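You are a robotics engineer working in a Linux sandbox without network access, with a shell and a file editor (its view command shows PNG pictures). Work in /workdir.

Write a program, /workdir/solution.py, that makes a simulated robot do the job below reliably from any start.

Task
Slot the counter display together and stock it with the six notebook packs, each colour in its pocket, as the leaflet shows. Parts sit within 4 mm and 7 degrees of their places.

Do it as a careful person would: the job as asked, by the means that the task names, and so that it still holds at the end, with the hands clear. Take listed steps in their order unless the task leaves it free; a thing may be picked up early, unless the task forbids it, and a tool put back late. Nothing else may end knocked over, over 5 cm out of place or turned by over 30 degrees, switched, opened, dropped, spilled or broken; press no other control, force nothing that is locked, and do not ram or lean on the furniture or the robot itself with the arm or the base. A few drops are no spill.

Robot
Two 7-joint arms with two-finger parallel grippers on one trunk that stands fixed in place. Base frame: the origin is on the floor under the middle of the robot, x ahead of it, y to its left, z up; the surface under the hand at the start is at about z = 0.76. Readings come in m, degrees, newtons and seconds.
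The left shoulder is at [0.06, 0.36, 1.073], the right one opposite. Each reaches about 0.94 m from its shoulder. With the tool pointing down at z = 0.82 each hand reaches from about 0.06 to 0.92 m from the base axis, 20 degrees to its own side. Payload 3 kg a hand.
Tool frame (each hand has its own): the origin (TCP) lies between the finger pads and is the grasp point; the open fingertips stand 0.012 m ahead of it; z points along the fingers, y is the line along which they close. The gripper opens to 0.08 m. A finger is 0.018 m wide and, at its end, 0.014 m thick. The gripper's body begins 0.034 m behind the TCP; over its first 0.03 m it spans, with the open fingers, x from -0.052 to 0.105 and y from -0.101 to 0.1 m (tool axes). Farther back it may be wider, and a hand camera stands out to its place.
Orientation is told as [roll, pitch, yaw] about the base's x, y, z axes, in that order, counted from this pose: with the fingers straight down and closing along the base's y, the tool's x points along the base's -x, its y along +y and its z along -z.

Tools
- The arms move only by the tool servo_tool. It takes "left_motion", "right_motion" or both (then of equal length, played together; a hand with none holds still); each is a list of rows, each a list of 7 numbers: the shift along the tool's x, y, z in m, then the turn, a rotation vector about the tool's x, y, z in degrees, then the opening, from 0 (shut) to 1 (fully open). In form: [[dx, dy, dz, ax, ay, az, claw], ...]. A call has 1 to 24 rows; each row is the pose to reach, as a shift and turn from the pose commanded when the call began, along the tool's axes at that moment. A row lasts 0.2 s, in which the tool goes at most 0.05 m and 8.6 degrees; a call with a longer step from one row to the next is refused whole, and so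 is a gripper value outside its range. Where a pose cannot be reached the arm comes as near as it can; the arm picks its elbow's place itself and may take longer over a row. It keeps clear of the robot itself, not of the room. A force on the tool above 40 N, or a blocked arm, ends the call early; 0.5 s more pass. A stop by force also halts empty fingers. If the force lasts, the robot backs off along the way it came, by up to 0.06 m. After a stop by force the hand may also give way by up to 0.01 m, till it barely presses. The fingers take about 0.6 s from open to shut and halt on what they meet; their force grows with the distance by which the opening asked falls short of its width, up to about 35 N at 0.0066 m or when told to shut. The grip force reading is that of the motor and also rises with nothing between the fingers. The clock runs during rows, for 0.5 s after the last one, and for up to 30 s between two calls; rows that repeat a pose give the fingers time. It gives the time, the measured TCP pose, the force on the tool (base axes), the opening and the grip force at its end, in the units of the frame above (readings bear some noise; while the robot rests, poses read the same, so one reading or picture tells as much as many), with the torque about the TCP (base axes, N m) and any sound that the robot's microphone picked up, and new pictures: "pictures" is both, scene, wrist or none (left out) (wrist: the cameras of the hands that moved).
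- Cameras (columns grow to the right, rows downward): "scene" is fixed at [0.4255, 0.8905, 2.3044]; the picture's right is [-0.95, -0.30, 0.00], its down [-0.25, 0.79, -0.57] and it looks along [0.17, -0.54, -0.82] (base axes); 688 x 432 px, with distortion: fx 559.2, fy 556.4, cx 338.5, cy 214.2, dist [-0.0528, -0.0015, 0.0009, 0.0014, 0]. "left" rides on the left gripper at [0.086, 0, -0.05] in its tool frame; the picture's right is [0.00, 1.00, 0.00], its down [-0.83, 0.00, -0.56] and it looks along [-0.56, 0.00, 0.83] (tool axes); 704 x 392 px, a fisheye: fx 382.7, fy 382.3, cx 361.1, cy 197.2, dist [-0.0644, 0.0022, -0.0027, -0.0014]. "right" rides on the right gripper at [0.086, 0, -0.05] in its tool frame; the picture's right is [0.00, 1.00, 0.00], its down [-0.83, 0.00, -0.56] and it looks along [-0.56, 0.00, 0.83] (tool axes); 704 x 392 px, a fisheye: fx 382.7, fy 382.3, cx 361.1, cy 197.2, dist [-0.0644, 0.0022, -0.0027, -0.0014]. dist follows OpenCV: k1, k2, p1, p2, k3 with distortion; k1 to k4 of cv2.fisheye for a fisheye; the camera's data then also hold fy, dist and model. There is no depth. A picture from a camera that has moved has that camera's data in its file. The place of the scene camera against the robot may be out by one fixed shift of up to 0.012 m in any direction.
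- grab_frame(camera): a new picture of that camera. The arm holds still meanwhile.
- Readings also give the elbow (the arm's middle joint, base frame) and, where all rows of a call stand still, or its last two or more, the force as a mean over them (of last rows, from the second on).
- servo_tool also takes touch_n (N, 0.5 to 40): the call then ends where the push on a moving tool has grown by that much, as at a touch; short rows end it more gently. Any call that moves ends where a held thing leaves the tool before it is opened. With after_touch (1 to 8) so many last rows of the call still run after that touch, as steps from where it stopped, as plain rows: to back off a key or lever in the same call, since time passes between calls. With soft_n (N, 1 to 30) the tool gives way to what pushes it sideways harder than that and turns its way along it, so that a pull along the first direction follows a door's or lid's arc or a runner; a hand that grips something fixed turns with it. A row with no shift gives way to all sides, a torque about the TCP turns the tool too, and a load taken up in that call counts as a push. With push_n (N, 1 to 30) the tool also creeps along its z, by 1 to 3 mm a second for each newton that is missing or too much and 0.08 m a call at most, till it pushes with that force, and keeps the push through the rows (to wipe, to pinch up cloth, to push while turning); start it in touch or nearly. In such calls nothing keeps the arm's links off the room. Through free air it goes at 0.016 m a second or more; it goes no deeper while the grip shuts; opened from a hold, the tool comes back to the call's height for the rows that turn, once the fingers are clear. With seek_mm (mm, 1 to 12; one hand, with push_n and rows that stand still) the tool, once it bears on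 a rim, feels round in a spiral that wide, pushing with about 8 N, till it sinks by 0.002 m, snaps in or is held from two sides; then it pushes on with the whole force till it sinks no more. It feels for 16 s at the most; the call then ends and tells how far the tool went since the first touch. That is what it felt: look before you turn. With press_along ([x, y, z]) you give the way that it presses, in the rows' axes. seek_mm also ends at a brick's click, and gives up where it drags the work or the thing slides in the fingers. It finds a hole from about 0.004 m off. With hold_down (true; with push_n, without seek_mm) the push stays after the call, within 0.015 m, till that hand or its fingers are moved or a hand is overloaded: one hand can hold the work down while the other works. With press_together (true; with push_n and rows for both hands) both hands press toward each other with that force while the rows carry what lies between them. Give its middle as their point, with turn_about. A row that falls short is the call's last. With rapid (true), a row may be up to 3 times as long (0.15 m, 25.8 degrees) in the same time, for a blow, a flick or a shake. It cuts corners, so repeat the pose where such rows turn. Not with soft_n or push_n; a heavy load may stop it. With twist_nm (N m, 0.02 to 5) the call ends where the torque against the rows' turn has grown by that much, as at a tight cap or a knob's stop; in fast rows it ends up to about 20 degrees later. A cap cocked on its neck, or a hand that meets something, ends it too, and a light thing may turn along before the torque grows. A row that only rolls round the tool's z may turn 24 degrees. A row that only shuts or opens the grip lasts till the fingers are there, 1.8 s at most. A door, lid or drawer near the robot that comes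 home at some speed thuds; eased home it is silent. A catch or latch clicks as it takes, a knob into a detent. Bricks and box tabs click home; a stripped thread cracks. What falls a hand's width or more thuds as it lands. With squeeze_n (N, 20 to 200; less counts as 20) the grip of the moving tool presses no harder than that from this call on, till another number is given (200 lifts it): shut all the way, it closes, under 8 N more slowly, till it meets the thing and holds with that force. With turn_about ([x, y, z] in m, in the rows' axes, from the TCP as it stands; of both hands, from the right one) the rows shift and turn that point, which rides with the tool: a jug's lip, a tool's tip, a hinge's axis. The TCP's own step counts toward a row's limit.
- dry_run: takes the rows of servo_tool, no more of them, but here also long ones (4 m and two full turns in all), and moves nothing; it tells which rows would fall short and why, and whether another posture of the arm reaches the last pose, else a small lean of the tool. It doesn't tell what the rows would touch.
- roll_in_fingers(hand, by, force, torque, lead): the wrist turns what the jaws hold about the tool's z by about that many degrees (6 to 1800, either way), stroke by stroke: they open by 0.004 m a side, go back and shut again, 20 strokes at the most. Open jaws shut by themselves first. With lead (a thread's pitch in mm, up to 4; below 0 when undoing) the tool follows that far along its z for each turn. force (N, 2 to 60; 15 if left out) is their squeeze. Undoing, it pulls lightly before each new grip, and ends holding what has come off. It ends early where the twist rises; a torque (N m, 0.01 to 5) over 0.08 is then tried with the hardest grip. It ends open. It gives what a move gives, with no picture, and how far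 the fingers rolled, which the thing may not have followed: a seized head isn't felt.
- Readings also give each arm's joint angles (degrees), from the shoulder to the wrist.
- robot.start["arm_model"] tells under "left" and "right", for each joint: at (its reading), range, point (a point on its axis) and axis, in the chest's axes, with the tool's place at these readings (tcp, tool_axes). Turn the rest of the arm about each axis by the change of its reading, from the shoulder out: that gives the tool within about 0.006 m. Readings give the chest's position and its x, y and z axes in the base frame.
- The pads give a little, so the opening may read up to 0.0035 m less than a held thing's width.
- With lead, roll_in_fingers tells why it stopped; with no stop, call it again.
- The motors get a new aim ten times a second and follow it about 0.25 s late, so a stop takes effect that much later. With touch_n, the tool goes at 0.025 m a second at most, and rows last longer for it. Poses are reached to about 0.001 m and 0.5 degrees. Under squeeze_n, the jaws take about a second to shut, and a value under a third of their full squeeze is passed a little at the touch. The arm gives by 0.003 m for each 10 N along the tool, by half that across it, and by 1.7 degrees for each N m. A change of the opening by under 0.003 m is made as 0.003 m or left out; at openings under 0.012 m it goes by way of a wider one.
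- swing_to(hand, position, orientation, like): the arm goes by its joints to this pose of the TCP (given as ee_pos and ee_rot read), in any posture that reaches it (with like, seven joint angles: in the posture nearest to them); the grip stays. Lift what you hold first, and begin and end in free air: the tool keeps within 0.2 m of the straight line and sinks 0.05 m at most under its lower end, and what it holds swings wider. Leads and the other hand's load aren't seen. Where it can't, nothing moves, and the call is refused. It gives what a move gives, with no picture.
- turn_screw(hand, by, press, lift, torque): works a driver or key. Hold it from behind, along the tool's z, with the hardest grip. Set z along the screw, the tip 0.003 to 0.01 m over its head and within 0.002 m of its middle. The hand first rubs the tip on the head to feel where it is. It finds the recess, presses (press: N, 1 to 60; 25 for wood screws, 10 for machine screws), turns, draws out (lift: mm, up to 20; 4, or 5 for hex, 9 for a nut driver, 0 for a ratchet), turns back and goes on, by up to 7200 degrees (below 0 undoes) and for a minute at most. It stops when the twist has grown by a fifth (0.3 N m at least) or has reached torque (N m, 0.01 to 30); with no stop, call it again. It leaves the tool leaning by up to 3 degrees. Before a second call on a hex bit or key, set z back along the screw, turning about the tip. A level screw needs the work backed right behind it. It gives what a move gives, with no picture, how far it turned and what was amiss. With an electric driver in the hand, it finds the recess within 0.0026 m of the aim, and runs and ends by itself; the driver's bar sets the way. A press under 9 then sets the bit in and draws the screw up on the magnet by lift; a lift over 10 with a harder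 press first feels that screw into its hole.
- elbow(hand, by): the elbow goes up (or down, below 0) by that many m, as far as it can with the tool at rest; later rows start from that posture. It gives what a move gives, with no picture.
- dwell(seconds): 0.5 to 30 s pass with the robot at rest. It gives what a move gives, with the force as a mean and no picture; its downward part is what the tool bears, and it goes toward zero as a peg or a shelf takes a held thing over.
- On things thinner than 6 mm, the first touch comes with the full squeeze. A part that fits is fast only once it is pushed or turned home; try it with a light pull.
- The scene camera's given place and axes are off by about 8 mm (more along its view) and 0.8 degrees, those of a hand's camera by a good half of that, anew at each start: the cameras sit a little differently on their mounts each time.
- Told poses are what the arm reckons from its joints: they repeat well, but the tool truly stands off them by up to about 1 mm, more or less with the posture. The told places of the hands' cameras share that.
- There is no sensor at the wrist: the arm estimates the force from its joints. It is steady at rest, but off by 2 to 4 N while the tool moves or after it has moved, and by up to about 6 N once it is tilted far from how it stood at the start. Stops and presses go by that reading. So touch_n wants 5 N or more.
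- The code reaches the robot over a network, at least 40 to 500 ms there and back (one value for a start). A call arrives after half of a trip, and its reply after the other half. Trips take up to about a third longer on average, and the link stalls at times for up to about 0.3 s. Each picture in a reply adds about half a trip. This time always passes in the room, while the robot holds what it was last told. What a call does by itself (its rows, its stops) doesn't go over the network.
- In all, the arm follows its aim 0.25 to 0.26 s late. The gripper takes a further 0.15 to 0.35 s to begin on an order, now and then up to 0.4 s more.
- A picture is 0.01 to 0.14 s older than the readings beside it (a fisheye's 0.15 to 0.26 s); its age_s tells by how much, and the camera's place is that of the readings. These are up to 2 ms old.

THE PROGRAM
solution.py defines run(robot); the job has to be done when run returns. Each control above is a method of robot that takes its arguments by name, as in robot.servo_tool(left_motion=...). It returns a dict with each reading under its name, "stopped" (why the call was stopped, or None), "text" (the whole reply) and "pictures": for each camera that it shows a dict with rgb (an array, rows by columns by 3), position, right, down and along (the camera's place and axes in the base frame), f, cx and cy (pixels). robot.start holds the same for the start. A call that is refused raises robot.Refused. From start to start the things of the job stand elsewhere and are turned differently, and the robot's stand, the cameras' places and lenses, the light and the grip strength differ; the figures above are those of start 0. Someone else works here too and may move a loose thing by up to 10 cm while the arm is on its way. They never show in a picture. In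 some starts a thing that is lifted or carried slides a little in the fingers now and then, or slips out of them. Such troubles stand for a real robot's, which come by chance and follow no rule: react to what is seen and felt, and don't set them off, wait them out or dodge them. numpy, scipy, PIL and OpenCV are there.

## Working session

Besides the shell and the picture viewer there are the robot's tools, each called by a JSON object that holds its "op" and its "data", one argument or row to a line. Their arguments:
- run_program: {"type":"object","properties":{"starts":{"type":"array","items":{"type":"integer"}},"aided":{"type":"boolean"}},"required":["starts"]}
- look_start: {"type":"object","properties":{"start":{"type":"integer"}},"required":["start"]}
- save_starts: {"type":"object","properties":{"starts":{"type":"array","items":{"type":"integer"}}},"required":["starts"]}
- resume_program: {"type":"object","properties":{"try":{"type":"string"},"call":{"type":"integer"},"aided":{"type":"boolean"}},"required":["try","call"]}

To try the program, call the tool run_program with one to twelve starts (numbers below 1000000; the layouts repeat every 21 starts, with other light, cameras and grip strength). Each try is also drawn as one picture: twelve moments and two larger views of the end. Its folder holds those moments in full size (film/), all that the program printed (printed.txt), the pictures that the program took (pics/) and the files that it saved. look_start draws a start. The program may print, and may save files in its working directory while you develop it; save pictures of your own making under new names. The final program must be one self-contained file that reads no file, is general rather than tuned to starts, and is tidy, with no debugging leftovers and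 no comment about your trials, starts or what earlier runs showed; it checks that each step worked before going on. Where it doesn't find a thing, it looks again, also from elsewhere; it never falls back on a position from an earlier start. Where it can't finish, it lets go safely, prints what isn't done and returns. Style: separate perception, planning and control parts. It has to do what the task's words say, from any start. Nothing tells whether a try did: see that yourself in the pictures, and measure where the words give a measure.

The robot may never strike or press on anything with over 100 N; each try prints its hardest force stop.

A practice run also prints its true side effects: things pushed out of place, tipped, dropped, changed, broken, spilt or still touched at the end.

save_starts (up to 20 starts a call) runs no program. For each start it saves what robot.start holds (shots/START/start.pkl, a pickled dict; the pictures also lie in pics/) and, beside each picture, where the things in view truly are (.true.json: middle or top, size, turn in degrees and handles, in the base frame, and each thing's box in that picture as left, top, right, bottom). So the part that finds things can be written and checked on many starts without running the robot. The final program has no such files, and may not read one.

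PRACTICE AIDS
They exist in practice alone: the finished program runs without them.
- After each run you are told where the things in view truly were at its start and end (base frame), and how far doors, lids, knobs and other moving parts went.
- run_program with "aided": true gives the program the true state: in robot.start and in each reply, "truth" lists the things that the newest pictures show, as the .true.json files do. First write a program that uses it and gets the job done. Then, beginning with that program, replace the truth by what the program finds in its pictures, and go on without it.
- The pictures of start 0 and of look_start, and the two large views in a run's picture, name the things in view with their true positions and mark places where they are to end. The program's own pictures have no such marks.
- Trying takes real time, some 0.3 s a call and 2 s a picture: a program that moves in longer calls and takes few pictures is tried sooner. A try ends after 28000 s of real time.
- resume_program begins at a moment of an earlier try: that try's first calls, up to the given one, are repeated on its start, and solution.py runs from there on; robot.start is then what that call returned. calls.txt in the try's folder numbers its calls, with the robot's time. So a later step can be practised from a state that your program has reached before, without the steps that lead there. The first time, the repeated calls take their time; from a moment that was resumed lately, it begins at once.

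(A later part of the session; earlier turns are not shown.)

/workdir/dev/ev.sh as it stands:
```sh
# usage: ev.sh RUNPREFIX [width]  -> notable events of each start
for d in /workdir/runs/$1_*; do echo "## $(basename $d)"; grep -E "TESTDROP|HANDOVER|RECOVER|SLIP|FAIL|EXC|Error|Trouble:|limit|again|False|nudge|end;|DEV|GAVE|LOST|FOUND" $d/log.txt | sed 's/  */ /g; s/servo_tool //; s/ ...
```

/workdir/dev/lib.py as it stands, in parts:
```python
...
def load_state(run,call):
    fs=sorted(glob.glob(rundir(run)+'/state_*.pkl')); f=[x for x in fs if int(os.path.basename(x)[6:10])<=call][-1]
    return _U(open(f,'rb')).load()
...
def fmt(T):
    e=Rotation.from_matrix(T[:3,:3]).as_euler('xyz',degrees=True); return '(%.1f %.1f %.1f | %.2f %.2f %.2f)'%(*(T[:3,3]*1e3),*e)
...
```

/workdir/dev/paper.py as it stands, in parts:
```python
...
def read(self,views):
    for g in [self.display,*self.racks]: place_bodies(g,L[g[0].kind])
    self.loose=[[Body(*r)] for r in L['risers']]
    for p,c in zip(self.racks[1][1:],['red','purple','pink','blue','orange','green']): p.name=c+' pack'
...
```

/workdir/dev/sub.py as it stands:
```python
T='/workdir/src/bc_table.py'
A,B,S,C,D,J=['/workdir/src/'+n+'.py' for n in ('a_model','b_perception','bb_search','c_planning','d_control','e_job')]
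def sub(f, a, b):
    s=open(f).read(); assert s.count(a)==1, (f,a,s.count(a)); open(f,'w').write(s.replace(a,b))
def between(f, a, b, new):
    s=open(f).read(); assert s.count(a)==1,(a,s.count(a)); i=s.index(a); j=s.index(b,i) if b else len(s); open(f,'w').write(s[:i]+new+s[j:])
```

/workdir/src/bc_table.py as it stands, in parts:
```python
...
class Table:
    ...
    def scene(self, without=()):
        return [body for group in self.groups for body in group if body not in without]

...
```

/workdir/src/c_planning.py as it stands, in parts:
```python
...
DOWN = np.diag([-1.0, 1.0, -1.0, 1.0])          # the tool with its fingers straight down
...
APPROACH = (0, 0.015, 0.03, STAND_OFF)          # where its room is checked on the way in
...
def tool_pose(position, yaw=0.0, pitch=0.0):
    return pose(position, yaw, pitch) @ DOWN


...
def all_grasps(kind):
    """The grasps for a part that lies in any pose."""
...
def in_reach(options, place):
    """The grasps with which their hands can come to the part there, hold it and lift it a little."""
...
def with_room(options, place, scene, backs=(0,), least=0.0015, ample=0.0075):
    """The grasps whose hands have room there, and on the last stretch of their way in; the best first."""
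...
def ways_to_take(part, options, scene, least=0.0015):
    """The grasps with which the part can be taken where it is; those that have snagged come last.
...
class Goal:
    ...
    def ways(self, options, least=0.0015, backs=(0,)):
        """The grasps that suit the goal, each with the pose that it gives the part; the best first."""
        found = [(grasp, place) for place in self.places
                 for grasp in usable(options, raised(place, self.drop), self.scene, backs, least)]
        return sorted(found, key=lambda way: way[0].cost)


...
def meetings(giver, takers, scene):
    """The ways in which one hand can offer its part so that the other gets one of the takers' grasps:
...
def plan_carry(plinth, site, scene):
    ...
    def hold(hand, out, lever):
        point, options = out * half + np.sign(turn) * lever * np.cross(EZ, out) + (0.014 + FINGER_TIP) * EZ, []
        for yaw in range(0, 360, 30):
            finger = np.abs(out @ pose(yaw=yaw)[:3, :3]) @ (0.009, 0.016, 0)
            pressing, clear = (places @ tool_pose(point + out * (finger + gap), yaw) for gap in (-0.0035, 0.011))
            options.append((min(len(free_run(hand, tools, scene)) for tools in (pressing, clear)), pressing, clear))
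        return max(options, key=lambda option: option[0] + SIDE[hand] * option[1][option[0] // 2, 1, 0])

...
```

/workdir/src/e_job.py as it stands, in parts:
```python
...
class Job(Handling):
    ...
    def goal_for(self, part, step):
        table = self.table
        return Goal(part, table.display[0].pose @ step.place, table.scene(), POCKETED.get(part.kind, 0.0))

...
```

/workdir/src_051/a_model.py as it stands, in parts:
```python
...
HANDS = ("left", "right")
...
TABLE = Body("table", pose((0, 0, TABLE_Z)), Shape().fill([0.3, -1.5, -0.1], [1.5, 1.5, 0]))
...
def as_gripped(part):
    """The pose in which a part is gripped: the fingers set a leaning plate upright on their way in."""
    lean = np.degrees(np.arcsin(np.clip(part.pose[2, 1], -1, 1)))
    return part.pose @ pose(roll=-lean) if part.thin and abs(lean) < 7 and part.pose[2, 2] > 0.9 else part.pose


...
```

```bash
cd /workdir && cat dev/L.sh; bash dev/L.sh 062 2 14 140 200 | head -150
```

```text
# usage: L.sh RUN START from to [width]
awk -v a=$3 -v b=$4 '{n=substr($0,2,4)+0} n>=a && n<=b' /workdir/runs/$1_start$2/log.txt | sed 's/  */ /g; s/servo_tool //; s/touch_n/t/; s/(the readings are from after the stop)//' | cut -c1-${5:-200}
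[ 14 20.4] mounts (1.68 -5.89 -10.99 | -0.16 0.57 -0.46) (3.93 3.99 -0.44 | 0.06 -0.10 -0.19) plinth (780.2 -75.6 760.0 | -0.00 -0.00 85.35)
[ 14 20.4] mounts (1.48 -5.20 -11.82 | -0.02 0.59 -0.52) (3.64 4.21 -0.55 | 0.09 -0.07 -0.24) plinth (780.0 -75.6 760.0 | -0.00 -0.00 85.44)
[ 14 20.4] read -> None 
[ 14 20.4] ===== bring_plinth
[ 16 54.3] confirm tall riser True (-0.54 -0.93 0.00 | 0.00 -0.00 -0.47) sup 0.87
[ 19 61.5] . {'t': 8.0} r [ 0.5003 -0.3088 0.7922] F[0.2, 0.2, 2.3] w0.0409
[ 21 63.8] close_on tall riser right (0.0 0.0 32.0 | 0.00 0.00 0.00) tool (500.1 -308.9 792.0 | -0.00 -0.00 87.25) True w 0.0293
[ 21 63.8] lift tall riser right
[ 22 65.8] put_down tall riser (490.0 -327.3 760.0 | 0.00 0.00 0.00)
[ 24 74.9] . {'t': 8.0} STOP row 20 (right hand): touch r [ 0.4905 -0.3278 0.7922] F[-0.9, 1.1, 2.1] w0.0293
[ 24 74.9] lower 37.0 left 2.6
[ 32 88.9] . {'t': 8.0} r [ 0.5262 -0.1751 0.7924] F[-0.4, -0.5, 0.3] w0.0409
[ 34 91.2] close_on tall riser right (0.0 0.0 32.0 | 0.00 0.00 0.00) tool (525.9 -175.2 792.0 | -0.00 -0.00 6.28) True w 0.0293
[ 34 91.2] lift tall riser right
[ 35 93.2] put_down tall riser (515.0 -427.3 760.0 | 0.00 0.00 0.00)
[ 37 100.7] . {'t': 8.0} r [ 0.5149 -0.4272 0.7926] F[-2.0, 0.6, 5.2] w0.0293
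[ 37 100.7] lower 37.0 left 1.9
[ 42 113.8] confirm low riser True (-8.85 -1.19 0.00 | -0.00 -0.00 0.11) sup 0.89
[ 44 115.1] confirm low riser True (0.95 1.02 -0.00 | 0.00 -0.00 -0.13) sup 0.91
[ 47 120.9] . {'t': 8.0} l [ 0.5341 -0.0168 0.7888] F[-2.8, 0.6, -1.5] w0.0409
[ 49 123.2] close_on low riser left (0.0 0.0 29.0 | 0.00 0.00 0.00) tool (534.0 -16.6 789.0 | 0.00 -0.00 136.96) True w 0.029
[ 49 123.2] lift low riser left
[ 50 125.2] put_down low riser (515.0 347.7 760.0 | 0.00 0.00 90.00)
[ 54 140.9] . {'t': 8.0} l [0.5154 0.3481 0.789 ] F[-3.9, -0.1, 4.3] w0.029
[ 54 140.9] lower 37.0 left 1.4
[ 59 148.5] confirm plinth True (-1.96 -1.86 0.00 | 0.00 0.00 0.00) sup 0.99
[ 59 148.5] drag plinth right 20 (702.3 -73.1 798.0 | 0.00 0.00 90.00) (377.2 -54.3 798.0 | 0.00 0.00 90.00)
[ 61 156.9] unwind left [108.8, 34.9, -144.9, 147.9, 21.7, 63.5, -51.5] -> [13.1, -38.8, -42.5, 147.4, -27.6, 66.0, -10.3] 3.7s
[ 65 166.0] . {'t': 6} STOP row 12 (right hand): touch r [ 0.7026 -0.073 0.7984] F[0.0, 0.3, 1.2] w0.0
[ 65 166.0] lower 16.0 left 7.9
[ 66 171.0] . {'push_n': 16, 'press_along': [-0.0, 0.001745328365898309, 0.9999984769132877]} r [ 0.3817 -0.0527 0.7983] F[7.3, -0.2, 19.8] w0.0
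[ 66 171.0] expected (460.8 -57.4 760.0 | 0.00 0.00 85.44)
[ 70 177.2] dragged to (461.5 -55.4 760.0 | 0.00 0.00 86.50)
[ 70 177.2] turn from (461.5 -55.4 760.0 | 0.00 0.00 86.50)
[ 72 183.8] confirm tall riser True (1.04 -0.28 0.00 | -0.00 0.00 0.07) sup 0.81
[ 75 190.9] . {'t': 8.0} r [ 0.4913 -0.3273 0.7929] F[0.4, -0.5, 2.3] w0.0409
[ 77 193.5] close_on tall riser right (0.0 0.0 32.0 | 0.00 0.00 0.00) tool (491.0 -327.6 792.0 | -0.00 0.00 0.07) True w 0.0295
[ 77 193.5] lift tall riser right
[ 78 195.5] put_down tall riser (390.0 -427.3 760.0 | 0.00 0.00 90.00)
[ 80 204.2] . {'t': 8.0} STOP row 20 (right hand): touch r [ 0.3907 -0.4272 0.7919] F[-0.8, 0.6, 1.5] w0.0293
[ 80 204.2] lower 37.0 left 1.0
[ 84 208.8] unwind left [13.1, -38.7, -42.5, 147.4, -27.5, 66.0, -10.4] -> [12.0, -38.1, -41.6, 147.5, -26.7, 65.6, -11.0] 0.8s
[ 86 216.2] unwind right [-68.4, -33.7, 32.6, 148.1, 19.7, 62.7, -49.9] -> [13.5, -39.0, -42.8, 147.4, -27.8, 66.1, -10.2] 3.0s
[ 92 233.6] . {'t': 10} l [0.3506 0.0619 0.7861] F[-1.7, 0.7, -1.0] w0.0 r [ 0.5663 -0.172 0.7862] F[-1.1, -0.2, 1.8] w0.0
[ 92 233.6] two hands 10 Q [45.3, 16.6, 0.3, 151.8, 0.0, 11.4, 12.0] [64.8, 38.5, -41.1, 124.6, 47.3, 34.0, -188.1] F [-1.7 0.7 -1. ] [-1.1 -0.2 1.8] miss 0.5 0.4
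[ 93 235.9] . {} STOP row 9 (left hand): the force on the tool passed its limit at l [0.3743 0.071 0.7855] F[-2.2, 1.0, -0.5] w0.0 r [ 0.5462 -0.1841 0.787 ] F[-0.6, -0.2, 1.4] w0.0
[ 93 235.9] two hands 33 Q [41.0, 17.6, 1.2, 149.6, -1.9, 13.1, 3.3] [66.3, 36.0, -41.8, 129.4, 48.8, 31.4, -182.9] F [-2.2 1. -0.5] [-0.6 -0.2 1.4] miss 181.9 154.0
[ 93 235.9] expected (475.0 -60.0 760.0 | -0.00 0.00 12.48)
[ 94 237.2] two hands 3 Q [40.2, 4.7, 2.2, 151.4, -0.6, 24.1, 2.3] [75.6, 27.2, -53.5, 132.2, 38.0, 36.7, -175.7] F [-1.7 1.2 -1.6] [-1.2 0.8 -0.2] miss 1.1 1.0
[ 100 250.5] turned True (460.2 -56.3 760.0 | 0.00 0.00 78.80)
[ 100 250.5] turn from (460.2 -56.3 760.0 | 0.00 0.00 78.80)
[ 102 255.7] unwind left [3.8, -34.7, -34.3, 148.2, -21.3, 63.0, -15.5] -> [13.2, -38.9, -42.5, 147.5, -27.9, 65.9, -10.1] 1.0s
[ 104 264.8] unwind right [106.0, 36.3, -142.1, 147.8, 23.6, 64.3, -52.6] -> [13.5, -39.0, -42.7, 147.4, -27.8, 66.0, -10.0] 4.7s
[ 109 280.4] . {'t': 10} l [0.3657 0.0743 0.7861] F[-1.7, 1.4, -0.7] w0.0 r [ 0.5479 -0.1855 0.7856] F[-0.9, 1.5, 0.6] w0.0
[ 109 280.4] two hands 10 Q [50.3, 16.9, -5.6, 151.2, 8.5, 12.0, -4.5] [64.3, 35.6, -40.1, 129.1, 46.8, 31.1, -181.3] F [-1.7 1.4 -0.7] [-0.9 1.5 0.6] miss 0.3 0.6
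[ 110 283.4] . {} STOP row 12 (left hand): the force on the tool passed its limit a l [0.4161 0.0905 0.787 ] F[-2.2, 1.6, -1.5] w0.0 r [ 0.5117 -0.2037 0.7867] F[-1.1, -0.2, 1.2] w0.0
[ 110 283.4] two hands 30 Q [41.4, 19.2, -3.5, 145.9, 4.3, 15.1, -22.2] [69.2, 32.5, -43.2, 136.6, 50.7, 27.8, -169.8] F [-2.2 1.6 -1.5] [-1.1 -0.2 1.2] miss 138.5 117.8
[ 110 283.4] expected (475.0 -60.0 760.0 | 0.00 0.00 13.00)
[ 111 284.5] two hands 3 Q [42.4, 7.2, -5.1, 147.6, 1.4, 25.4, -20.0] [81.7, 22.8, -58.6, 139.8, 36.4, 33.1, -159.8] F [-2.5 2.3 -1.1] [-0.1 0.9 -0.5] miss 1.1 0.9
[ 115 295.9] turned True (463.0 -57.9 760.0 | 0.00 0.00 62.75)
[ 115 295.9] turn from (463.0 -57.9 760.0 | 0.00 0.00 62.75)
[ 117 301.1] unwind left [2.8, -33.9, -33.4, 147.9, -20.3, 62.9, -16.6] -> [12.8, -38.4, -42.1, 147.4, -27.3, 65.8, -10.9] 1.2s
[ 119 309.4] unwind right [101.9, 37.7, -138.8, 147.6, 26.3, 65.0, -55.4] -> [13.7, -39.0, -43.0, 147.4, -27.9, 66.1, -9.9] 4.6s
[ 124 324.8] . {'t': 10} l [0.4024 0.069 0.7859] F[-1.2, 1.6, -0.7] w0.0 r [ 0.5234 -0.1843 0.7866] F[-0.6, -0.8, 0.2] w0.0
[ 124 324.8] two hands 10 Q [46.9, 19.7, -5.2, 145.5, 7.1, 15.0, 8.0] [63.9, 31.5, -37.7, 133.9, 44.2, 27.4, -163.1] F [-1.2 1.6 -0.7] [-0.6 -0.8 0.2] miss 0.6 0.7
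[ 125 327.0] . {} STOP row 9 (left hand): the force on the tool passed its limit at l [0.422 0.0711 0.7858] F[-0.5, 1.5, -1.1] w0.0 r [ 0.5074 -0.1865 0.7875] F[-2.8, 0.6, 0.6] w0.0
[ 125 327.0] two hands 32 Q [44.2, 21.0, -4.6, 142.7, 5.4, 16.9, 2.0] [66.7, 30.3, -39.2, 136.7, 46.0, 26.2, -158.5] F [-0.5 1.5 -1.1] [-2.8 0.6 0.6] miss 155.8 134.7
[ 125 327.0] expected (475.0 -60.0 760.0 | -0.00 0.00 -7.97)
[ 126 328.2] two hands 3 Q [45.5, 9.5, -6.6, 144.3, 2.2, 26.6, 4.4] [78.8, 19.9, -54.2, 140.1, 31.5, 31.8, -148.3] F [-2.3 1.8 -1.1] [-0.9 0.1 -0.3] miss 0.6 0.7
[ 130 339.2] turned True (460.9 -57.4 760.0 | 0.00 0.00 56.49)
[ 130 339.2] turn from (460.9 -57.4 760.0 | 0.00 0.00 56.49)
[ 132 344.0] unwind left [10.4, -37.3, -40.1, 147.6, -25.5, 65.0, -12.1] -> [13.3, -38.8, -42.7, 147.4, -27.6, 65.9, -10.4] 0.8s
[ 134 349.1] unwind right [31.5, -53.6, -55.7, 145.6, -43.3, 76.4, 2.8] -> [13.4, -39.1, -42.7, 147.6, -28.0, 65.9, -10.0] 1.3s
[ 139 365.3] . {'t': 10} l [0.4152 0.0747 0.7859] F[-2.3, 1.8, -0.1] w0.0 r [ 0.5128 -0.1939 0.7858] F[-0.9, 1.1, 0.5] w0.0
[ 139 365.3] two hands 10 Q [47.2, 20.3, -6.8, 144.4, 9.2, 15.7, -1.4] [144.1, -37.1, -130.9, 134.9, -57.7, 32.5, -116.7] F [-2.3 1.8 -0.1] [-0.9 1.1 0.5] miss 0.4 0.5
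[ 140 367.8] . {} STOP row 10 (left hand): the force on the tool passed its limit a l [0.4453 0.076 0.7863] F[-1.1, 0.8, -0.8] w0.0 r [ 0.489 -0.1969 0.7874] F[-0.1, 0.0, -0.2] w0.0
[ 140 367.8] two hands 30 Q [42.7, 22.4, -5.3, 139.8, 6.5, 18.4, -11.3] [141.3, -35.5, -128.8, 138.9, -60.4, 31.5, -103.5] F [-1.1 0.8 -0.8] [-0.1 0. -0.2] miss 134.7 119.1
[ 140 367.8] expected (475.0 -60.0 760.0 | -0.00 0.00 -8.30)
```

```bash
cd /workdir && cat build.py; cat src/z_dev.py 2>/dev/null | head -150; ls dev | head -100
```

```text
#!/usr/bin/env python3
"""build.py final | build.py [key=value ...] [state=runs/.../state_xxx.pkl]"""
import sys, glob, base64, zlib, re
src = ''.join(open(f).read() for f in sorted(glob.glob('/workdir/src/[a-e]*_*.py')))
if sys.argv[1:] != ['final']:
    cfg = {}; exp = ''
    for a in sys.argv[1:]:
        k, v = a.split('=')
        if k == 'state':
            cfg['state'] = base64.b64encode(zlib.compress(open(v, 'rb').read())).decode()
            cfg['call'] = int(re.search(r'state_(\d+)', v).group(1)); cfg['skip'] = re.search(r'state_\d+_(survey|bring_plinth|calibrate|fit|lost)', v).group(1).replace('lost', 'fit'); print('resume at call', cfg['call'])
        elif k == 'exp': exp = open(v).read()
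        else: cfg[k] = eval(v)
    src += open('/workdir/dev/tail.py').read().replace('__HOOKS__', open('/workdir/dev/hooks.py').read()).replace('__CFG__', repr(cfg)) + exp
compile(src, 'solution.py', 'exec')
open('/workdir/solution.py', 'w').write(src)
print(len(src.splitlines()), 'lines')
L.sh
base.py
c1.py
c2.py
c3.py
c4.py
chk.py
chk2.py
cover.py
dbg2.py
dbg3.py
dbg4.py
dbg5.py
dbg_carry.py
e1.py
ends.py
ev.sh
fk.py
fork.py
h1.py
h2.py
h3.py
he0_left.npy
he0_right.npy
hooks.py
last.sh
lay.py
layouts.pkl
lib.py
m1.py
m2.py
m3.py
m4.py
m5.py
m6.py
m7.py
meas.py
mini.py
paper.py
pfit.py
pic.py
pp.sh
s2.py
show.py
slips.py
sub.py
survey_old.py
t1.py
t10.py
t11.py
t12.py
t13.py
t14.py
t2.py
t20.py
t3.py
t4.py
t5.py
t6.py
t7.py
t8.py
t9.py
tail.py
top.py
w.sh
w1.py
why.py
x_board.py
x_down.py
x_drop.py
x_drop2.py
x_flip.py
x_grip.py
x_pinch.py
x_press.py
x_roll.py
x_roll2.py
x_roll3.py
x_turn.py
x_two.py
x_wall.py
zone.py
```

```bash
cd /workdir && python - <<'E'
exec(open('dev/sub.py').read())
sub(C,"""            pressing, clear = (places @ tool_pose(point + out * (finger + gap), yaw) for gap in (-0.0035, 0.011))""",
"""            pressing, clear = (places @ tool_pose(point + out * (finger + gap), yaw) for gap in (-0.0035 * abs(out[0]), 0.011))""")
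E
python build.py state=runs/062_start2/state_0014_bring_plinth.pkl stages=1
```

```text
resume at call 14
3129 lines
```

{"op": "resume_program", "data": {
  "try": "062_start2",
  "call": 14,
  "aided": true
}}

```text
start 2: the program ran to its end; ended at 404 s after 149 calls; force stops 0; side effects: none; picture: runs/063_start2/film.png
truly, at the start (base frame, m): display plinth middle [0.783, -0.077, 0.773], turned 85.0 degrees; stepped side panel middle [0.766, 0.264, 0.842], turned -95.0 degrees; stepped side panel middle [0.805, 0.261, 0.842], turned -95.0 degrees; stepped side panel middle [0.845, 0.257, 0.842], turned -95.0 degrees; price board middle [0.606, 0.271, 0.788], turned -95.0 degrees; low cross board middle [0.685, 0.263, 0.803], turned -95.0 degrees; high cross board middle [0.725, 0.259, 0.818], turned -95.0 degrees; tall cross board middle [0.884, 0.244, 0.833], turned -95.0 degrees; low riser middle [0.442, 0.211, 0.775], turned 89.0 degrees; low riser middle [0.532, -0.013, 0.775], turned 137.0 degrees; tall riser middle [0.528, -0.176, 0.79], turned 6.0 degrees; tall riser middle [0.502, -0.308, 0.79], turned 87.0 degrees; blue notebook pack middle [0.71, -0.453, 0.839], turned -91.0 degrees; orange notebook pack middle [0.772, -0.324, 0.839], turned -91.0 degrees; red notebook pack middle [0.652, -0.322, 0.839], turned -91.0 degrees; green notebook pack middle [0.77, -0.454, 0.839], turned -91.0 degrees
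truly, at the end (base frame, m): display plinth middle [0.523, -0.06, 0.773], turned -89.0 degrees; stepped side panel middle [0.766, 0.264, 0.842], turned -95.0 degrees; stepped side panel middle [0.805, 0.261, 0.842], turned -95.0 degrees; stepped side panel middle [0.845, 0.257, 0.842], turned -95.0 degrees; price board middle [0.606, 0.271, 0.788], turned -95.0 degrees; low cross board middle [0.685, 0.263, 0.803], turned -95.0 degrees; high cross board middle [0.725, 0.259, 0.818], turned -95.0 degrees; tall cross board middle [0.884, 0.244, 0.833], turned -95.0 degrees; low riser middle [0.442, 0.211, 0.775], turned 89.0 degrees; low riser middle [0.516, 0.352, 0.775], turned 90.0 degrees; tall riser middle [0.515, -0.428, 0.79], turned 0.0 degrees; tall riser middle [0.39, -0.428, 0.79], turned 90.0 degrees; blue notebook pack middle [0.71, -0.453, 0.839], turned -91.0 degrees; orange notebook pack middle [0.772, -0.324, 0.839], turned -91.0 degrees; red notebook pack middle [0.652, -0.322, 0.839], turned -91.0 degrees; green notebook pack middle [0.77, -0.454, 0.839], turned -91.0 degrees
[ 163  404.0] DEV STOP
```

```bash
cd /workdir && bash dev/L.sh 063 2 60 170 220 | grep -E "turn|two hands|expected|STOP" | head -60
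```

```text
[ 63 139.1] . {'t': 6} STOP row 11 (right hand): touch r [ 0.7019 -0.0726 0.7983] F[-1.6, -0.1, 0.2] w0.0
[ 64 144.0] expected (460.4 -59.3 760.0 | 0.00 0.00 85.51)
[ 68 150.3] turn from (461.7 -56.7 760.0 | 0.00 0.00 86.77)
[ 78 177.2] . {'t': 8.0} STOP row 20 (right hand): touch r [ 0.39 -0.4269 0.7921] F[-0.6, 0.4, 1.5] w0.0293
[ 90 206.3] two hands 10 Q [47.6, 16.7, -1.2, 151.5, 1.1, 11.8, 12.3] [63.6, 38.2, -40.2, 124.4, 46.3, 33.7, -187.9] F [-3.1 0.8 -0.2] [-1. -0.7 1.1] miss 0.6 0.2
[ 92 214.0] two hands 33 Q [15.2, 32.2, 12.8, 121.9, -14.9, 27.3, -67.9] [92.2, 25.6, -52.1, 153.9, 64.8, 22.1, -122.7] F [-1.2 -1.3 -0.4] [-0.2 1.2 0.4] miss 0.6 1.5
[ 92 214.0] expected (475.0 -60.0 760.0 | -0.00 0.00 12.64)
[ 93 215.2] two hands 3 Q [12.6, 23.0, 16.2, 123.7, -11.0, 34.7, -70.7] [126.5, 19.5, -91.1, 158.8, 43.8, 28.7, -107.3] F [-2.1 1.4 -1.3] [ 0.5 1. -0.8] miss 0.7 0.6
[ 96 220.4] turned True (468.0 -59.9 760.0 | 0.00 0.00 14.51)
[ 96 220.4] turn from (468.0 -59.9 760.0 | 0.00 0.00 14.51)
[ 105 254.2] two hands 10 Q [33.6, 28.3, -2.0, 128.2, 2.3, 23.7, 74.1] [69.6, 19.8, -35.0, 152.8, 46.3, 15.4, -143.5] F [-2.3 0.3 -0.5] [0.1 1.2 1.8] miss 0.5 0.5
[ 106 258.8] two hands 20 Q [27.0, 39.6, 4.9, 106.4, -5.7, 34.1, 43.3] [87.6, 18.1, -38.3, 156.9, 53.5, 14.0, -99.8] F [-2.1 0.2 -1.9] [-1.1 0.4 0.1] miss 0.6 1.0
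[ 106 258.8] expected (475.0 -60.0 760.0 | -0.00 0.00 -22.21)
[ 107 260.4] two hands 3 Q [26.4, 31.5, 5.7, 107.8, -4.7, 40.8, 42.7] [97.0, -7.5, -64.5, 162.5, -18.5, 21.8, -47.9] F [-1.7 1.2 -0.5] [-1.6 1.5 0.2] miss 0.5 0.4
[ 110 265.5] turned True (472.8 -58.5 760.0 | -0.00 0.00 -18.15)
[ 110 265.5] turn from (472.8 -58.5 760.0 | -0.00 0.00 -18.15)
[ 118 293.0] two hands 10 Q [54.1, 17.9, -3.0, 148.9, 4.4, 13.2, -1.2] [34.5, 34.0, -12.0, 118.4, 13.8, 28.9, 30.6] F [-1.9 -0.4 -1.1] [-0.6 0.1 2.3] miss 0.9 0.4
[ 120 300.5] two hands 32 Q [18.9, 26.3, 9.5, 132.7, -11.7, 21.9, -78.9] [51.1, 18.3, -23.8, 151.5, 31.3, 13.7, 85.0] F [-2.6 0.5 0.5] [0.1 0.5 0.7] miss 0.7 0.3
[ 120 300.5] expected (475.0 -60.0 760.0 | -0.00 -0.00 -87.24)
[ 121 301.8] two hands 3 Q [16.0, 16.1, 13.3, 134.3, -7.6, 30.3, -81.9] [63.6, 3.3, -41.9, 154.8, 4.9, 22.9, 104.5] F [-1.4 1.9 -1.5] [-0.9 -0.3 1. ] miss 0.7 0.5
[ 126 314.0] turned True (473.7 -58.5 760.0 | -0.00 -0.00 -86.18)
[ 126 314.0] turn from (473.7 -58.5 760.0 | -0.00 -0.00 -86.18)
[ 134 338.8] two hands 10 Q [54.7, 24.4, -17.7, 138.2, 21.7, 19.9, -68.4] [53.4, 23.2, -27.6, 143.6, 34.0, 18.8, -98.6] F [-0.5 1.7 -1.4] [-0.3 0. -0.2] miss 0.3 0.4
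[ 135 342.4] two hands 15 Q [49.8, 30.0, -18.1, 127.5, 21.3, 25.2, -75.3] [50.4, 27.7, -28.5, 135.7, 35.0, 23.2, -97.9] F [-1.8 0.6 -1. ] [-0.8 0.6 0.5] miss 1.1 0.4
[ 135 342.4] expected (530.0 -60.0 760.0 | -0.00 -0.00 -90.00)
[ 136 343.6] two hands 3 Q [53.2, 20.2, -23.0, 129.5, 14.3, 32.6, -70.4] [59.8, 17.2, -40.3, 138.5, 22.9, 30.1, -89.1] F [-1.3 0. -2.2] [ 0.4 -0.2 0.3] miss 0.5 0.9
[ 141 354.6] turned True (511.8 -61.6 760.0 | -0.00 0.00 -88.71)
[ 141 354.6] turn from (511.8 -61.6 760.0 | -0.00 0.00 -88.71)
[ 150 379.5] two hands 10 Q [49.4, 28.0, -15.9, 130.7, 18.8, 23.2, -70.8] [51.3, 26.1, -28.1, 138.4, 34.0, 21.8, -97.5] F [-1.6 0.6 -0.9] [-0.4 0.1 0.7] miss 0.2 0.5
[ 151 382.3] two hands 11 Q [47.9, 29.8, -16.5, 127.4, 19.3, 25.3, -73.9] [49.7, 27.6, -27.9, 135.7, 33.3, 23.2, -96.8] F [-1.6 0.6 -1. ] [-0.8 -0.5 -0.2] miss 1.0 0.3
[ 151 382.3] expected (530.0 -60.0 760.0 | -0.00 -0.00 -90.00)
[ 152 383.6] two hands 3 Q [50.9, 20.1, -20.7, 129.1, 12.8, 32.9, -69.3] [58.4, 16.8, -39.0, 138.4, 21.3, 30.1, -88.2] F [-1.1 2.2 -3.2] [-1.6 0.2 0.4] miss 0.6 0.5
[ 157 393.8] turned True (521.6 -60.1 760.0 | -0.00 -0.00 -89.01)
[ 163 404.0] DEV STOP
```

```bash
cd /workdir && cat > dev/p1.py <<'E'
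exec(open('/workdir/dev/lib.py').read())
import sys
for call in (1602,1619,1659,1663):
    job=load_state('062',call)
    print(call,type(job), job.keys() if isinstance(job,dict) else '')
    break
E
python dev/p1.py; sed -n 1,80p dev/tail.py
```

```text
1602 <class '__main__.Job'> 


# ---------------- DEV TAIL ----------------
import pickle as _pk, base64 as _b64, time as _tm, traceback as _tb, zlib as _zl
np.set_printoptions(precision=4, suppress=True, linewidth=220)
_CFG = __CFG__
_S = dict(n=0, t=0.0, truth={}, job=None, k=0, shots={})
def _log(*a):
    line = ' '.join(map(str, (f"[{_S['n']:4d} {_S['t']:6.1f}]", *a))); open('log.txt', 'a').write(line + '\n'); _S['last'] = line[-160:]
def _fmt(T):
    e = Rotation.from_matrix(T[:3, :3]).as_euler('xyz', degrees=True)
    return '(%.1f %.1f %.1f | %.2f %.2f %.2f)' % (*(T[:3, 3] * 1e3), *e)
def _d(a, b):
    s = pose_step(inverse(a) @ b)
    return '(%.2f %.2f %.2f | %.2f %.2f %.2f)' % (*(s[:3] * 1e3), *s[3:])
class _Robot:
    def __init__(s, r): s.r = r; s.start = r.start; s.Refused = r.Refused; _S['t'] = r.start['time_s']
    def __getattr__(s, name):
        f = getattr(s.r, name)
        def g(**kw):
            _S['n'] += 1
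            out = f(**kw); _S['t'] = out.get('time_s', _S['t'])
            if out.get('truth'): _S['truth'] = out['truth']
            if name != 'grab_frame':
                hs = [h for h in HANDS if h + '_motion' in kw or kw.get('hand') == h]
                snd = [l for l in out.get('text', '').split('\n') if 'sound' in l.lower() or 'heard' in l.lower() or 'fell short' in l.lower()]
                if 'push_n' in kw and _CFG.get('pushtext'): _log(out['text'][:400])
                if out.get('stopped') or snd or 'push_n' in kw or _CFG.get('verbose') or 'touch_n' in kw:
                    _log('   .', name, {k: v for k, v in kw.items() if 'motion' not in k}, 'STOP ' + str(out['stopped']).replace('the force on the tool changed by as much as was asked', 'touch').replace('stopped in ', '').replace("; the commanded pose now lies on the row's line, as far along as the tool got", '')[:_CFG.get('stoplen', 60)] if out.get('stopped') else '', *snd,
                         *[f"{h[0]} {np.array(out[h + '_ee_pos'])} F{out[h + '_contact_force']} w{out[h + '_gripper_width']}" for h in hs])
            return out
        return g
def _overlay(view, bodies, scene, sc=1.5):
    im = cv2.resize(np.ascontiguousarray(view.rgb[:, :, ::-1]), None, fx=sc, fy=sc, interpolation=cv2.INTER_CUBIC)
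    for l in outlines([view], bodies, scene, 300):
        for (u, v), o in zip(view.project(l.points), l.borne_out()):
            cv2.circle(im, (int(((u + .5) * sc - .5) * 16), int(((v + .5) * sc - .5) * 16)), 14, (0, 255, 0) if o else (255, 0, 255), -1, cv2.LINE_AA, 4)
    return np.ascontiguousarray(im[::-1, ::-1])
def _save(tag, views, bodies, scene, force=False):
    if not (_CFG.get('overlays') or force): return
    ims = [_overlay(v, bodies, scene, 1.5 if len(views) < 3 else 1) for v in views[:8]]
    nc = 1 if len(ims) < 3 else 2
    while len(ims) % nc: ims.append(ims[0] * 0)
    _S['k'] += 1
    cv2.imwrite(f"o{_S['n']:04d}_{_S['k']:03d}_{tag.replace(' ', '_')}.jpg", np.vstack([np.hstack(ims[i:i + nc]) for i in range(0, len(ims), nc)]))
def _wrap(cls, name, before=None, after=None):
    f = getattr(cls, name)
    def g(self, *a, **k):
        ctx = before(self, *a, **k) if before else None
        r = f(self, *a, **k)
        if after: after(self, ctx, r, *a, **k)
        return r
    setattr(cls, name, g)
__HOOKS__
class _P(_pk.Pickler):
    def persistent_id(s, o):
        if isinstance(o, Shape): return 'S' + next((k for k, v in SHAPES.items() if v is o), 'post')
        if isinstance(o, _Robot): return 'R'
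        if isinstance(o, type) and o.__name__ in globals() and globals()[o.__name__] is o and o.__module__ == __name__: return 'C' + o.__name__
        return None
    def reducer_override(s, o):
        if type(o).__module__ == __name__ and not isinstance(o, (type, Shape, _Robot)) and hasattr(o, '__dict__'):
            import copyreg
            return copyreg._reconstructor, (type(o), object, None), {k: v for k, v in o.__dict__.items() if k != 'state'}
        return NotImplemented
class _U(_pk.Unpickler):
    def persistent_load(s, i): return SHAPES[i[1:]] if i[0] == 'S' else _S['robot'] if i == 'R' else globals()[i[1:]]
def _dump(job, tag):
    with open(f"state_{_S['n']:04d}_{tag.replace(' ', '_')}.pkl", 'wb') as f: _P(f).dump(job)
_run = run
def run(robot):
    import io
    _S['robot'] = robot = _Robot(robot)
    if _CFG.get('state'):
        job = _U(io.BytesIO(_zl.decompress(_b64.b64decode(_CFG['state'])))).load()
        for b in [*job.table.scene(), *job.table.lost, *(g.part for g in job.held.values())]: b.__dict__.setdefault('fallen', False); b.__dict__.setdefault('misses', 0)
        job.arms.state = robot.start; _S['n'] = _CFG['call']
        def init(self, robot): self.__dict__.update(job.__dict__)
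        Job.__init__ = init
    t = _tm.process_time()
```

```bash
cd /workdir && cat > dev/p1.py <<'E'
exec(open('/workdir/dev/lib.py').read())
import sys
for call in (1602,1619,1659,1663):
    job=load_state('062',call)
    t=job.table
    print('----',call, 'plinth',fmt(t.display[0].pose), [ (b.name,fmt(b.pose)) for g in t.loose for b in g], [(b.name,fmt(b.pose)) for b in t.racks[2]], [b.name for b in t.lost])
    for g in t.loose:
        part=g[0]
        if part.kind!='post': continue
        step=[s for s in job.steps if s.name=='post'][0]
        goal=job.goal_for(part,step)
        sc=t.scene()
        allg=all_grasps('post')
        r=in_reach(allg,as_gripped(part))
        others=[b for b in sc if b is not part]
        w=with_room(r,as_gripped(part),[*others,TABLE],APPROACH)
        o=ways_to_take(part,allg,sc)
        takers=[g for g,_ in goal.ways(allg)]
        print(part.middle,len(allg),'reach',len(r),'room',len(w),'take',len(o),'takers',len(takers),{h:sum(g.hand==h for g in takers) for h in HANDS},'direct',len(goal.ways(o)))
        for g in o[:8]: print('   ',g.hand,fmt(as_gripped(part)@g.grip@DOWN),g.depth,round(g.cost,1), fmt(g.grip), any(meetings(g,takers,others)))
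E
python dev/p1.py; bash dev/ev.sh 062 190 | tail -50
```

```text
---- 1602 plinth (522.8 -60.3 760.0 | 0.00 -0.00 -89.73) [('low riser', '(501.9 -113.1 784.3 | -1.25 -0.32 -91.48)'), ('orange pack', '(464.7 -275.9 760.0 | -0.00 -0.00 0.66)')] [('post stand', '(884.0 -376.7 760.0 | 0.00 -0.00 102.67)'), ('post', '(893.1 -415.7 764.0 | -0.18 0.00 -167.46)')] ['post']
---- 1619 plinth (522.8 -60.4 760.0 | -0.00 -0.00 -89.79) [('low riser', '(500.3 -112.9 784.4 | -1.29 -0.41 -89.10)'), ('orange pack', '(464.5 -276.2 760.0 | -0.00 -0.00 0.63)'), ('post', '(883.9 -335.2 744.5 | 90.00 0.00 -168.86)')] [('post stand', '(884.0 -376.7 760.0 | 0.00 -0.00 102.67)'), ('post', '(893.1 -415.7 764.0 | -0.18 0.00 -167.46)')] []
[ 0.8592 -0.2098  0.7445] 1960 reach 0 room 0 take 0 takers 838 {'left': 426, 'right': 412} direct 0
---- 1659 plinth (522.8 -60.4 760.0 | -0.00 -0.00 -89.79) [('low riser', '(500.3 -112.9 784.4 | -1.29 -0.41 -89.10)'), ('orange pack', '(464.5 -276.2 760.0 | -0.00 -0.00 0.63)'), ('post', '(883.9 -335.2 744.5 | 90.00 0.00 -168.86)')] [('post stand', '(883.9 -375.6 760.0 | -0.00 0.00 102.18)')] ['post']
[ 0.8592 -0.2098  0.7445] 1960 reach 0 room 0 take 0 takers 766 {'left': 320, 'right': 446} direct 0
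---- 1663 plinth (523.1 -59.9 760.0 | -0.00 -0.00 -89.77) [('low riser', '(503.0 -113.2 784.3 | -1.29 -0.23 -91.96)'), ('orange pack', '(464.0 -276.3 760.0 | -0.00 -0.00 0.63)'), ('post', '(874.3 -341.1 767.0 | 90.00 0.00 -168.94)'), ('post', '(796.3 -266.0 769.0 | -90.76 -45.38 179.95)')] [('post stand', '(883.9 -375.6 760.0 | -0.00 0.00 102.18)')] []
[ 0.8498 -0.2158  0.767 ] 1960 reach 0 room 0 take 0 takers 766 {'left': 320, 'right': 446} direct 0
[ 0.795  -0.3937  0.7678] 1960 reach 102 room 0 take 0 takers 766 {'left': 320, 'right': 446} direct 0
[1604 3235.4] nudge low riser (500.3 -112.9 784.4 | -1.29 -0.41 -89.10)
[1604 3235.4] nudge post (880.8 -311.8 791.5 | 97.18 2.07 -168.06)
[1615 3281.6] nudge post (883.9 -335.2 744.5 | 90.00 0.00 -168.86)
[1615 3281.6] Trouble: the post cannot be gripped where it is
[1615 3281.6] RECOVER
[1619 3300.3] nudge low riser (500.3 -112.9 784.4 | -1.29 -0.41 -89.10)
[1619 3300.3] nudge post (883.9 -335.2 744.5 | 90.00 0.00 -168.86)
[1619 3300.3] Trouble: the post cannot be gripped where it is
[1619 3300.3] RECOVER
[1621 3332.6] nudge low riser (500.3 -112.9 784.4 | -1.29 -0.41 -89.10)
[1621 3332.6] nudge post (883.9 -335.2 744.5 | 90.00 0.00 -168.86)
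[1621 3332.6] Trouble: the post cannot be gripped where it is
[1621 3332.6] GAVE UP on post the post cannot be gripped where it is
[1637 3390.2] TESTDROP post row 1 of 11 (862.8 -387.6 1059.0 | -1.02 17.39 -169.44)
[1640 3395.0] Trouble: the right hand has lost what it held
[1640 3395.0] RECOVER
[1640 3395.0] SLIP/LOST post (594.9 -113.2 836.0 | -8.05 -7.82 -179.18)
[1659 3420.7] FOUND post 4 (796.3 -266.0 769.0 | -90.76 -45.38 179.95) rel (207.2 272.4 9.0 | -90.76 -45.38 -90.28) sup 0.85
[1659 3420.7] nudge low riser (503.0 -113.2 784.3 | -1.29 -0.23 -91.96)
[1659 3420.7] nudge post (796.3 -266.0 769.0 | -90.76 -45.38 179.95)
[1659 3420.7] Trouble: the post cannot be gripped where it is
[1659 3420.7] RECOVER
[1663 3455.3] nudge low riser (503.0 -113.2 784.3 | -1.29 -0.23 -91.96)
[1663 3455.3] nudge post (796.3 -266.0 769.0 | -90.76 -45.38 179.95)
[1663 3455.3] Trouble: the post cannot be gripped where it is
[1663 3455.3] RECOVER
[1663 3455.3] nudge low riser (503.0 -113.2 784.3 | -1.29 -0.23 -91.96)
[1663 3455.3] nudge post (796.3 -266.0 769.0 | -90.76 -45.38 179.95)
[1663 3455.3] Trouble: the post cannot be gripped where it is
[1663 3455.3] GAVE UP on post the post cannot be gripped where it is
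[1676 3509.3] TESTDROP header row 12 of 17 (608.4 13.5 1085.5 | -0.00 -0.00 -91.11)
[1679 3513.8] Trouble: the left hand has lost what it held
[1679 3513.8] RECOVER
[1679 3513.8] SLIP/LOST header (627.5 147.4 1038.5 | 0.00 0.10 -93.40)
[1697 3538.7] confirm low riser False (0.00 0.00 0.00 | 0.00 0.00 0.00) sup 0.00
[1697 3538.7] FOUND header 4 (619.0 173.7 784.8 | -91.17 0.44 -89.61) rel (-233.9 96.8 24.8 | -91.17 0.44 0.17) sup 0.97
[1708 3568.2] HANDOVER from left
[1740 3618.2] part header False (0.00 0.00 0.00 | 0.00 0.00 0.00) sup 0.15
[1740 3618.2] SLIP/LOST header (598.1 -59.1 998.5 | -0.00 0.00 -89.74)
[1741 3618.2] Trouble: the header does not sit in its place
[1741 3618.2] RECOVER
[1757 3648.6] NOT FOUND header 4 (598.1 -59.1 998.5 | -0.00 0.00 -89.74) rel (-0.9 74.8 238.5 | -0.00 -0.00 0.01) sup 0.14
[1763 3665.7] FOUND header 6 (595.2 -58.3 780.3 | 1.34 0.29 -89.48) rel (-1.8 72.0 20.3 | 1.34 0.29 0.28) sup 0.91
[1763 3665.7] nudge low riser (502.9 -113.6 784.4 | -0.57 -0.13 -91.83)
[1763 3665.7] Trouble: there is no room for the low riser
[1763 3665.7] RECOVER
[1767 3700.1] nudge low riser (502.9 -113.6 784.4 | -0.57 -0.13 -91.83)
[1767 3700.1] Trouble: there is no room for the low riser
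[1767 3700.1] GAVE UP on header there is no room for the low riser
[1776 3740.3] end; cpu 772
```

```bash
cd /workdir && cat src/bc_table.py; bash dev/L.sh 062 2 1600 1618 200
```

```text
# ---- What the pictures have shown so far

GOOD_FIT = 0.5


def laid_flat(body, others):
    """The body's pose with a face flat on the table, if it is close to that or has nothing to lean on."""
    place, middle = come_to_rest(body.shape, body.pose), pose(body.shape.middle)
    distance, angle = gap_between(place @ middle, body.pose @ middle)
    return place if distance < 0.003 and angle < 4 or room_for(body, body.pose, others)[0] > 0.006 else None


def fit_leaning(views, rack, scene):
    """Fits a rack by its own edges, and then how each of its parts leans in it."""
    base, found = rack[0], rack[0].pose
    search(views, [base], scene, pose(base.middle), [0.006, 0.006, 0, 0, 0, 1], budget=1000)
    refine(views, [base], scene, [on_table([base])], (2.5, 2))
    move_bodies(rack[1:], base.pose @ inverse(found))
    for part in rack[1:]:
        fits = []
        leaning = [stood_up(part.pose) @ pose(roll=share * MOST_LEAN[base.kind]) for share in (0, -0.5, 0.5, -1, 1)]
        for part.pose in (part.pose, *leaning):
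            refine(views, [part], scene, [Freedom([part], [0.0005, 0.0002, 0, 0.5, 0, 0.2], part.pose)], (4, 2))
            fits.append((support(views, [part], scene) + 0.04 * (not fits), part.pose))
        part.pose = max(fits, key=lambda fit: fit[0])[1]


def fit_shifted(views, body, others):
    """A plain block that was moved along its edges still fits by halves where it was."""
    before, fit = body.pose, support(views, [body], others)
    if fit < 0.75:
        shifts = itertools.product((-0.06, 0, 0.06), repeat=2)
        hunt(views, [body], others, [pose((x, y, 0)) @ before for x, y in shifts], 0.03, 12)
        if support(views, [body], others) < max(fit + 0.12, 0.65) or room_for(body, body.pose, others)[0] < -0.003:
            body.pose = before


class Table:
    """What stands where. A group is a thing on the table, followed by the parts that it holds."""

    def __init__(self):
        self.mounts = {hand: np.eye(4) for hand in HANDS}
        self.slack = 0.002              # how far off the cameras' places may be, even with the mounts
        self.display = loaded("plinth")
        self.racks = [loaded("board rack", BOARD_RACK), loaded("pack rack", PACK_RACK),
                      loaded("post stand", POST_STAND)]
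        self.loose, self.lost = [], []

    @property
    def groups(self):
        return [self.display, *self.racks, *self.loose]

    @property
    def racked(self):
        return [body for rack in self.racks for body in rack]

    def scene(self, without=()):
        return [body for group in self.groups for body in group if body not in without]

    def group_of(self, body):
        return next(group for group in self.groups if body in group)

    def remove(self, body):
        self.group_of(body).remove(body)
        self.loose = [group for group in self.loose if group]

    def lose(self, part):
        if part in self.scene():
            self.remove(part)
        if part not in self.lost:
            self.lost.append(part)

    def read(self, views):
        """Finds the whole kit. Returns the name of something that it could not find, if any."""
        scene = []
        for group in [self.display, *self.racks]:
            find(views, group, scene)
            scene += group
            if support(views, group, scene) < 0.7 * GOOD_FIT:
                return group[0].kind
        self.loose = []
        self.calibrate(views, self.groups)
        wanted = ["low riser", "tall riser"] * 2
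        while wanted:
            riser = find_loose(views, set(wanted), self.scene())
            if riser is None:
                return wanted[0]
            wanted.remove(riser.kind)
            self.loose.append([riser])
        self.calibrate(views, self.groups)
        packs = self.racks[1][1:]
        for pack, colour in zip(packs, pack_colours(views, packs, self.scene())):
            pack.name = f"{colour} pack"
        return None

    def calibrate(self, views, groups):
        """Finds how each camera truly sits on its hand, from its views of things of known shape.
        Tells how well they fit."""
        bodies, mounts = [body for group in groups for body in group], {}
        for hand in HANDS:
            mounts[hand] = Freedom([view for view in views if view.hand == hand], [0.003, 0.003, 0.008] + [0.4] * 3)
            mounts[hand].moved = pose_step(self.mounts[hand])
        for view in views:
            view.pose = view.told @ self.mounts[view.hand]
        refine(views, bodies, self.scene(), [*mounts.values(), *map(on_table, groups), *unsteady(views)],
               (18, 13, 9, 6, 4, 2.5, 2))
        self.mounts = {hand: step_pose(freedom.moved) for hand, freedom in mounts.items()}
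        return support(views, bodies, self.scene())

    def confirm(self, views, group, span=0.012, held=()):
        """Looks for a group near where it was. Tells whether it is there."""
        flat = laid_flat(group[0], self.scene(without=group))
        scene, before = [*self.scene(), *held], [body.pose for body in group]
        if flat is not None:
            place_bodies(group, flat)
        search(views, group, scene, pose(group[0].middle), [span, span, 0, 0, 0, 300 * span], budget=1500)
        freedom = on_table(group) if flat is not None else Freedom(group, [0.003, 0.003, 0.001, 1, 1, 3], pose(group[0].middle))
        refine(views, group, scene, [freedom, *unsteady(views, self.slack, 200 * self.slack)])
        if group[0].kind in MOST_LEAN:
            fit_leaning(views, group, scene)
        if len(group) == 1 and flat is not None:
            fit_shifted(views, group[0], [body for body in scene if body is not group[0]])
        if support(views, group, scene) >= GOOD_FIT:
            return True
        for body, place in zip(group, before):
            body.pose = place
        return False

    def track(self, views, group, start):
        """Looks for a group that was slid, all along its way from the start to where it should be."""
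        end = group[0].pose
        distance, angle = gap_between(start, end)
        shares = np.linspace(0, 1, 2 + int(max(distance / 0.035, angle / 14)))
        hunt(views, group, self.scene(without=group), [blend(start, end, share) for share in shares], 0.025, 8)

    def find_again(self, views, group):
        """Looks far and wide for a rack or the display, when it is no longer where it was."""
        before, others = group[0].pose, self.scene(without=group)
        starts = [before @ pose((x, y, 0), yaw) for x, y, yaw in
                  itertools.product((-0.08, 0, 0.08), (-0.08, 0, 0.08), (-30, 0, 30))]
        for look in (lambda: hunt(views, group, others, starts, 0.04, 15), lambda: find(views, group, others)):
            look()
            if support(views, group, self.scene()) >= GOOD_FIT:
                return True
            place_bodies(group, before)
        return False

    def find_lost(self, views, part, near):
        """Looks for a lost part in any pose, once the things round it are made sure of."""
        for group in self.groups:
            if np.linalg.norm((group[0].middle - near)[:2]) < 0.3:
                self.confirm(views, group, 0.006)
        if not find_fallen(views, part, self.scene(), near):
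            return False
        part.snags, part.fallen = [], True
        self.lost.remove(part)
        self.loose.append([part])
        self.confirm(views, [part], 0.004)
        return True

    def measure_part(self, views, part, spread, spans, least=1.2 * GOOD_FIT):
        """Fits one part on its own, beside the group that it stands in."""
        before = part.pose
        fit = fit_near(views, part, [], self.scene(), before, spans, lambda: [Freedom([part], spread, part.pose)])
        if fit < least:
            part.pose = before
        return part.pose is not before

    def measure_racked(self, views, part):
        return self.measure_part(views, part, [0.001, 0.0007, 0, 0.5, 0, 0.5], (0.004, 0, 0, 0, 0, 0), 0.8 * GOOD_FIT)

    def measure_fitted(self, views, part):
        """A post has hardly any play in its hole, but enough to lean."""
        if part.kind == "post":
            return self.measure_part(views, part, [0.0003, 0.0003, 0.0003, 1, 1, 0.5], (0, 0, 0, 3, 3, 0))
        return self.measure_part(views, part, [0.002, 0.001, 0.0005, 1, 0.5, 0.5], (0.003, 0.002, 0, 0, 0, 2))

    def measure_held(self, views, part, tool):
        """Fits a held part and the display at once; the first view is that of the holding hand.
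        A post shows too little of its ends to tell how high it is held."""
        frame, ends = pose(tool[:3, 3]), part.kind != "post"
        frame[:3, :3] = Rotation.align_vectors([tool[:3, 1], EZ], [EY, EZ], [100, 1])[0].as_matrix()

        def freedoms():
            return [Freedom([part], [0.001 + 0.002 * ends, 0.0004, 0.003 * ends, 0.1, 3, 0.1], frame),
                    Freedom(self.display, [0.002, 0.002, 0.001, 0.15, 0.15, 0.5], self.display[0].pose),
                    *unsteady(views[1:], 0.001, 0.3)]

        return any(fit_near(views, part, self.display, [*self.scene(), part], frame,
                            scale * np.array([0.02 * ends, 0, 0.028 * ends, 0, 12, 0]), freedoms) >= 0.8 * GOOD_FIT
                   for scale in (1, 2.5))

    def measure_offered(self, views, part, tool):
        """Fits a part that one hand offers to the other; it may have slid between the pads."""
        return any(fit_near(views, part, [], [*self.scene(), part], tool, scale * np.array([0.015, 0, 0.02, 0, 12, 0]),
                            lambda: [Freedom([part], [0.003, 0.001, 0.003, 1, 3, 1], tool), *unsteady(views[1:], 0.001, 0.3)])
                   >= 0.8 * GOOD_FIT for scale in (1, 2.5))

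    def sits(self, part, place):
        """Whether the part is in that place on the plinth, with both its ends."""
        seat, ends = turned_like(part, self.display[0].pose @ place), part.shape.ends + part.shape.middle
        distance = np.linalg.norm(apply(seat, ends) - apply(part.pose, ends), axis=1).max()
        return distance < (0.008 if part.kind == "post" else 0.0045) and gap_between(seat, part.pose)[1] < 6
[1602 3223.3] confirm low riser True (-0.19 -1.62 -0.00 | -0.03 -0.14 2.37) sup 0.79
[1602 3223.3] way round post (0.00 -0.00 255.50 | -127.28 -127.28 -0.00)
[1602 3223.3] confirm post True (-0.36 -1.20 -0.99 | -0.32 0.08 -0.03) sup 0.92
[1602 3223.3] FOUND post 6 (880.8 -311.8 791.5 | 97.18 2.07 -168.06) rel (252.8 357.0 31.5 | 97.18 2.07 -78.27) sup 0.92
[1602 3223.3] ===== fit post
[1604 3235.4] nudge low riser (500.3 -112.9 784.4 | -1.29 -0.41 -89.10)
[1604 3235.4] nudge post (880.8 -311.8 791.5 | 97.18 2.07 -168.06)
[1604 3235.4] drag post right 11 (855.1 -187.7 795.4 | 0.00 -15.00 30.00) (815.1 -143.0 795.4 | 0.00 -15.00 30.00)
[1610 3273.5] . {'t': 6} STOP row 5 (right hand): touch r [ 0.8557 -0.1873 0.8078] F[0.6, -0.8, 1.1] w0.0
[1610 3273.5] lower 16.0 left 16.1
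[1611 3276.7] . {'push_n': 6, 'press_along': [0.2554457579357905, 0.005062252294103467, 0.9668101356286664]} r [ 0.8142 -0.143 0.7951] F[0.0, -0.4, 2.2] w0.0
[1611 3276.7] expected (839.8 -268.5 767.0 | 90.00 0.00 -168.19)
[1615 3281.6] SHIFTED post (-11.54 -22.50 -70.48 | -0.00 -0.00 -0.00)
[1615 3281.6] confirm post True (-5.30 -13.42 -75.91 | -0.00 0.00 3.00) sup 0.88
[1615 3281.6] dragged to (883.9 -335.2 744.5 | 90.00 0.00 -168.86)
[1615 3281.6] nudge post (883.9 -335.2 744.5 | 90.00 0.00 -168.86)
[1615 3281.6] Trouble: the post cannot be gripped where it is
[1615 3281.6] RECOVER
```

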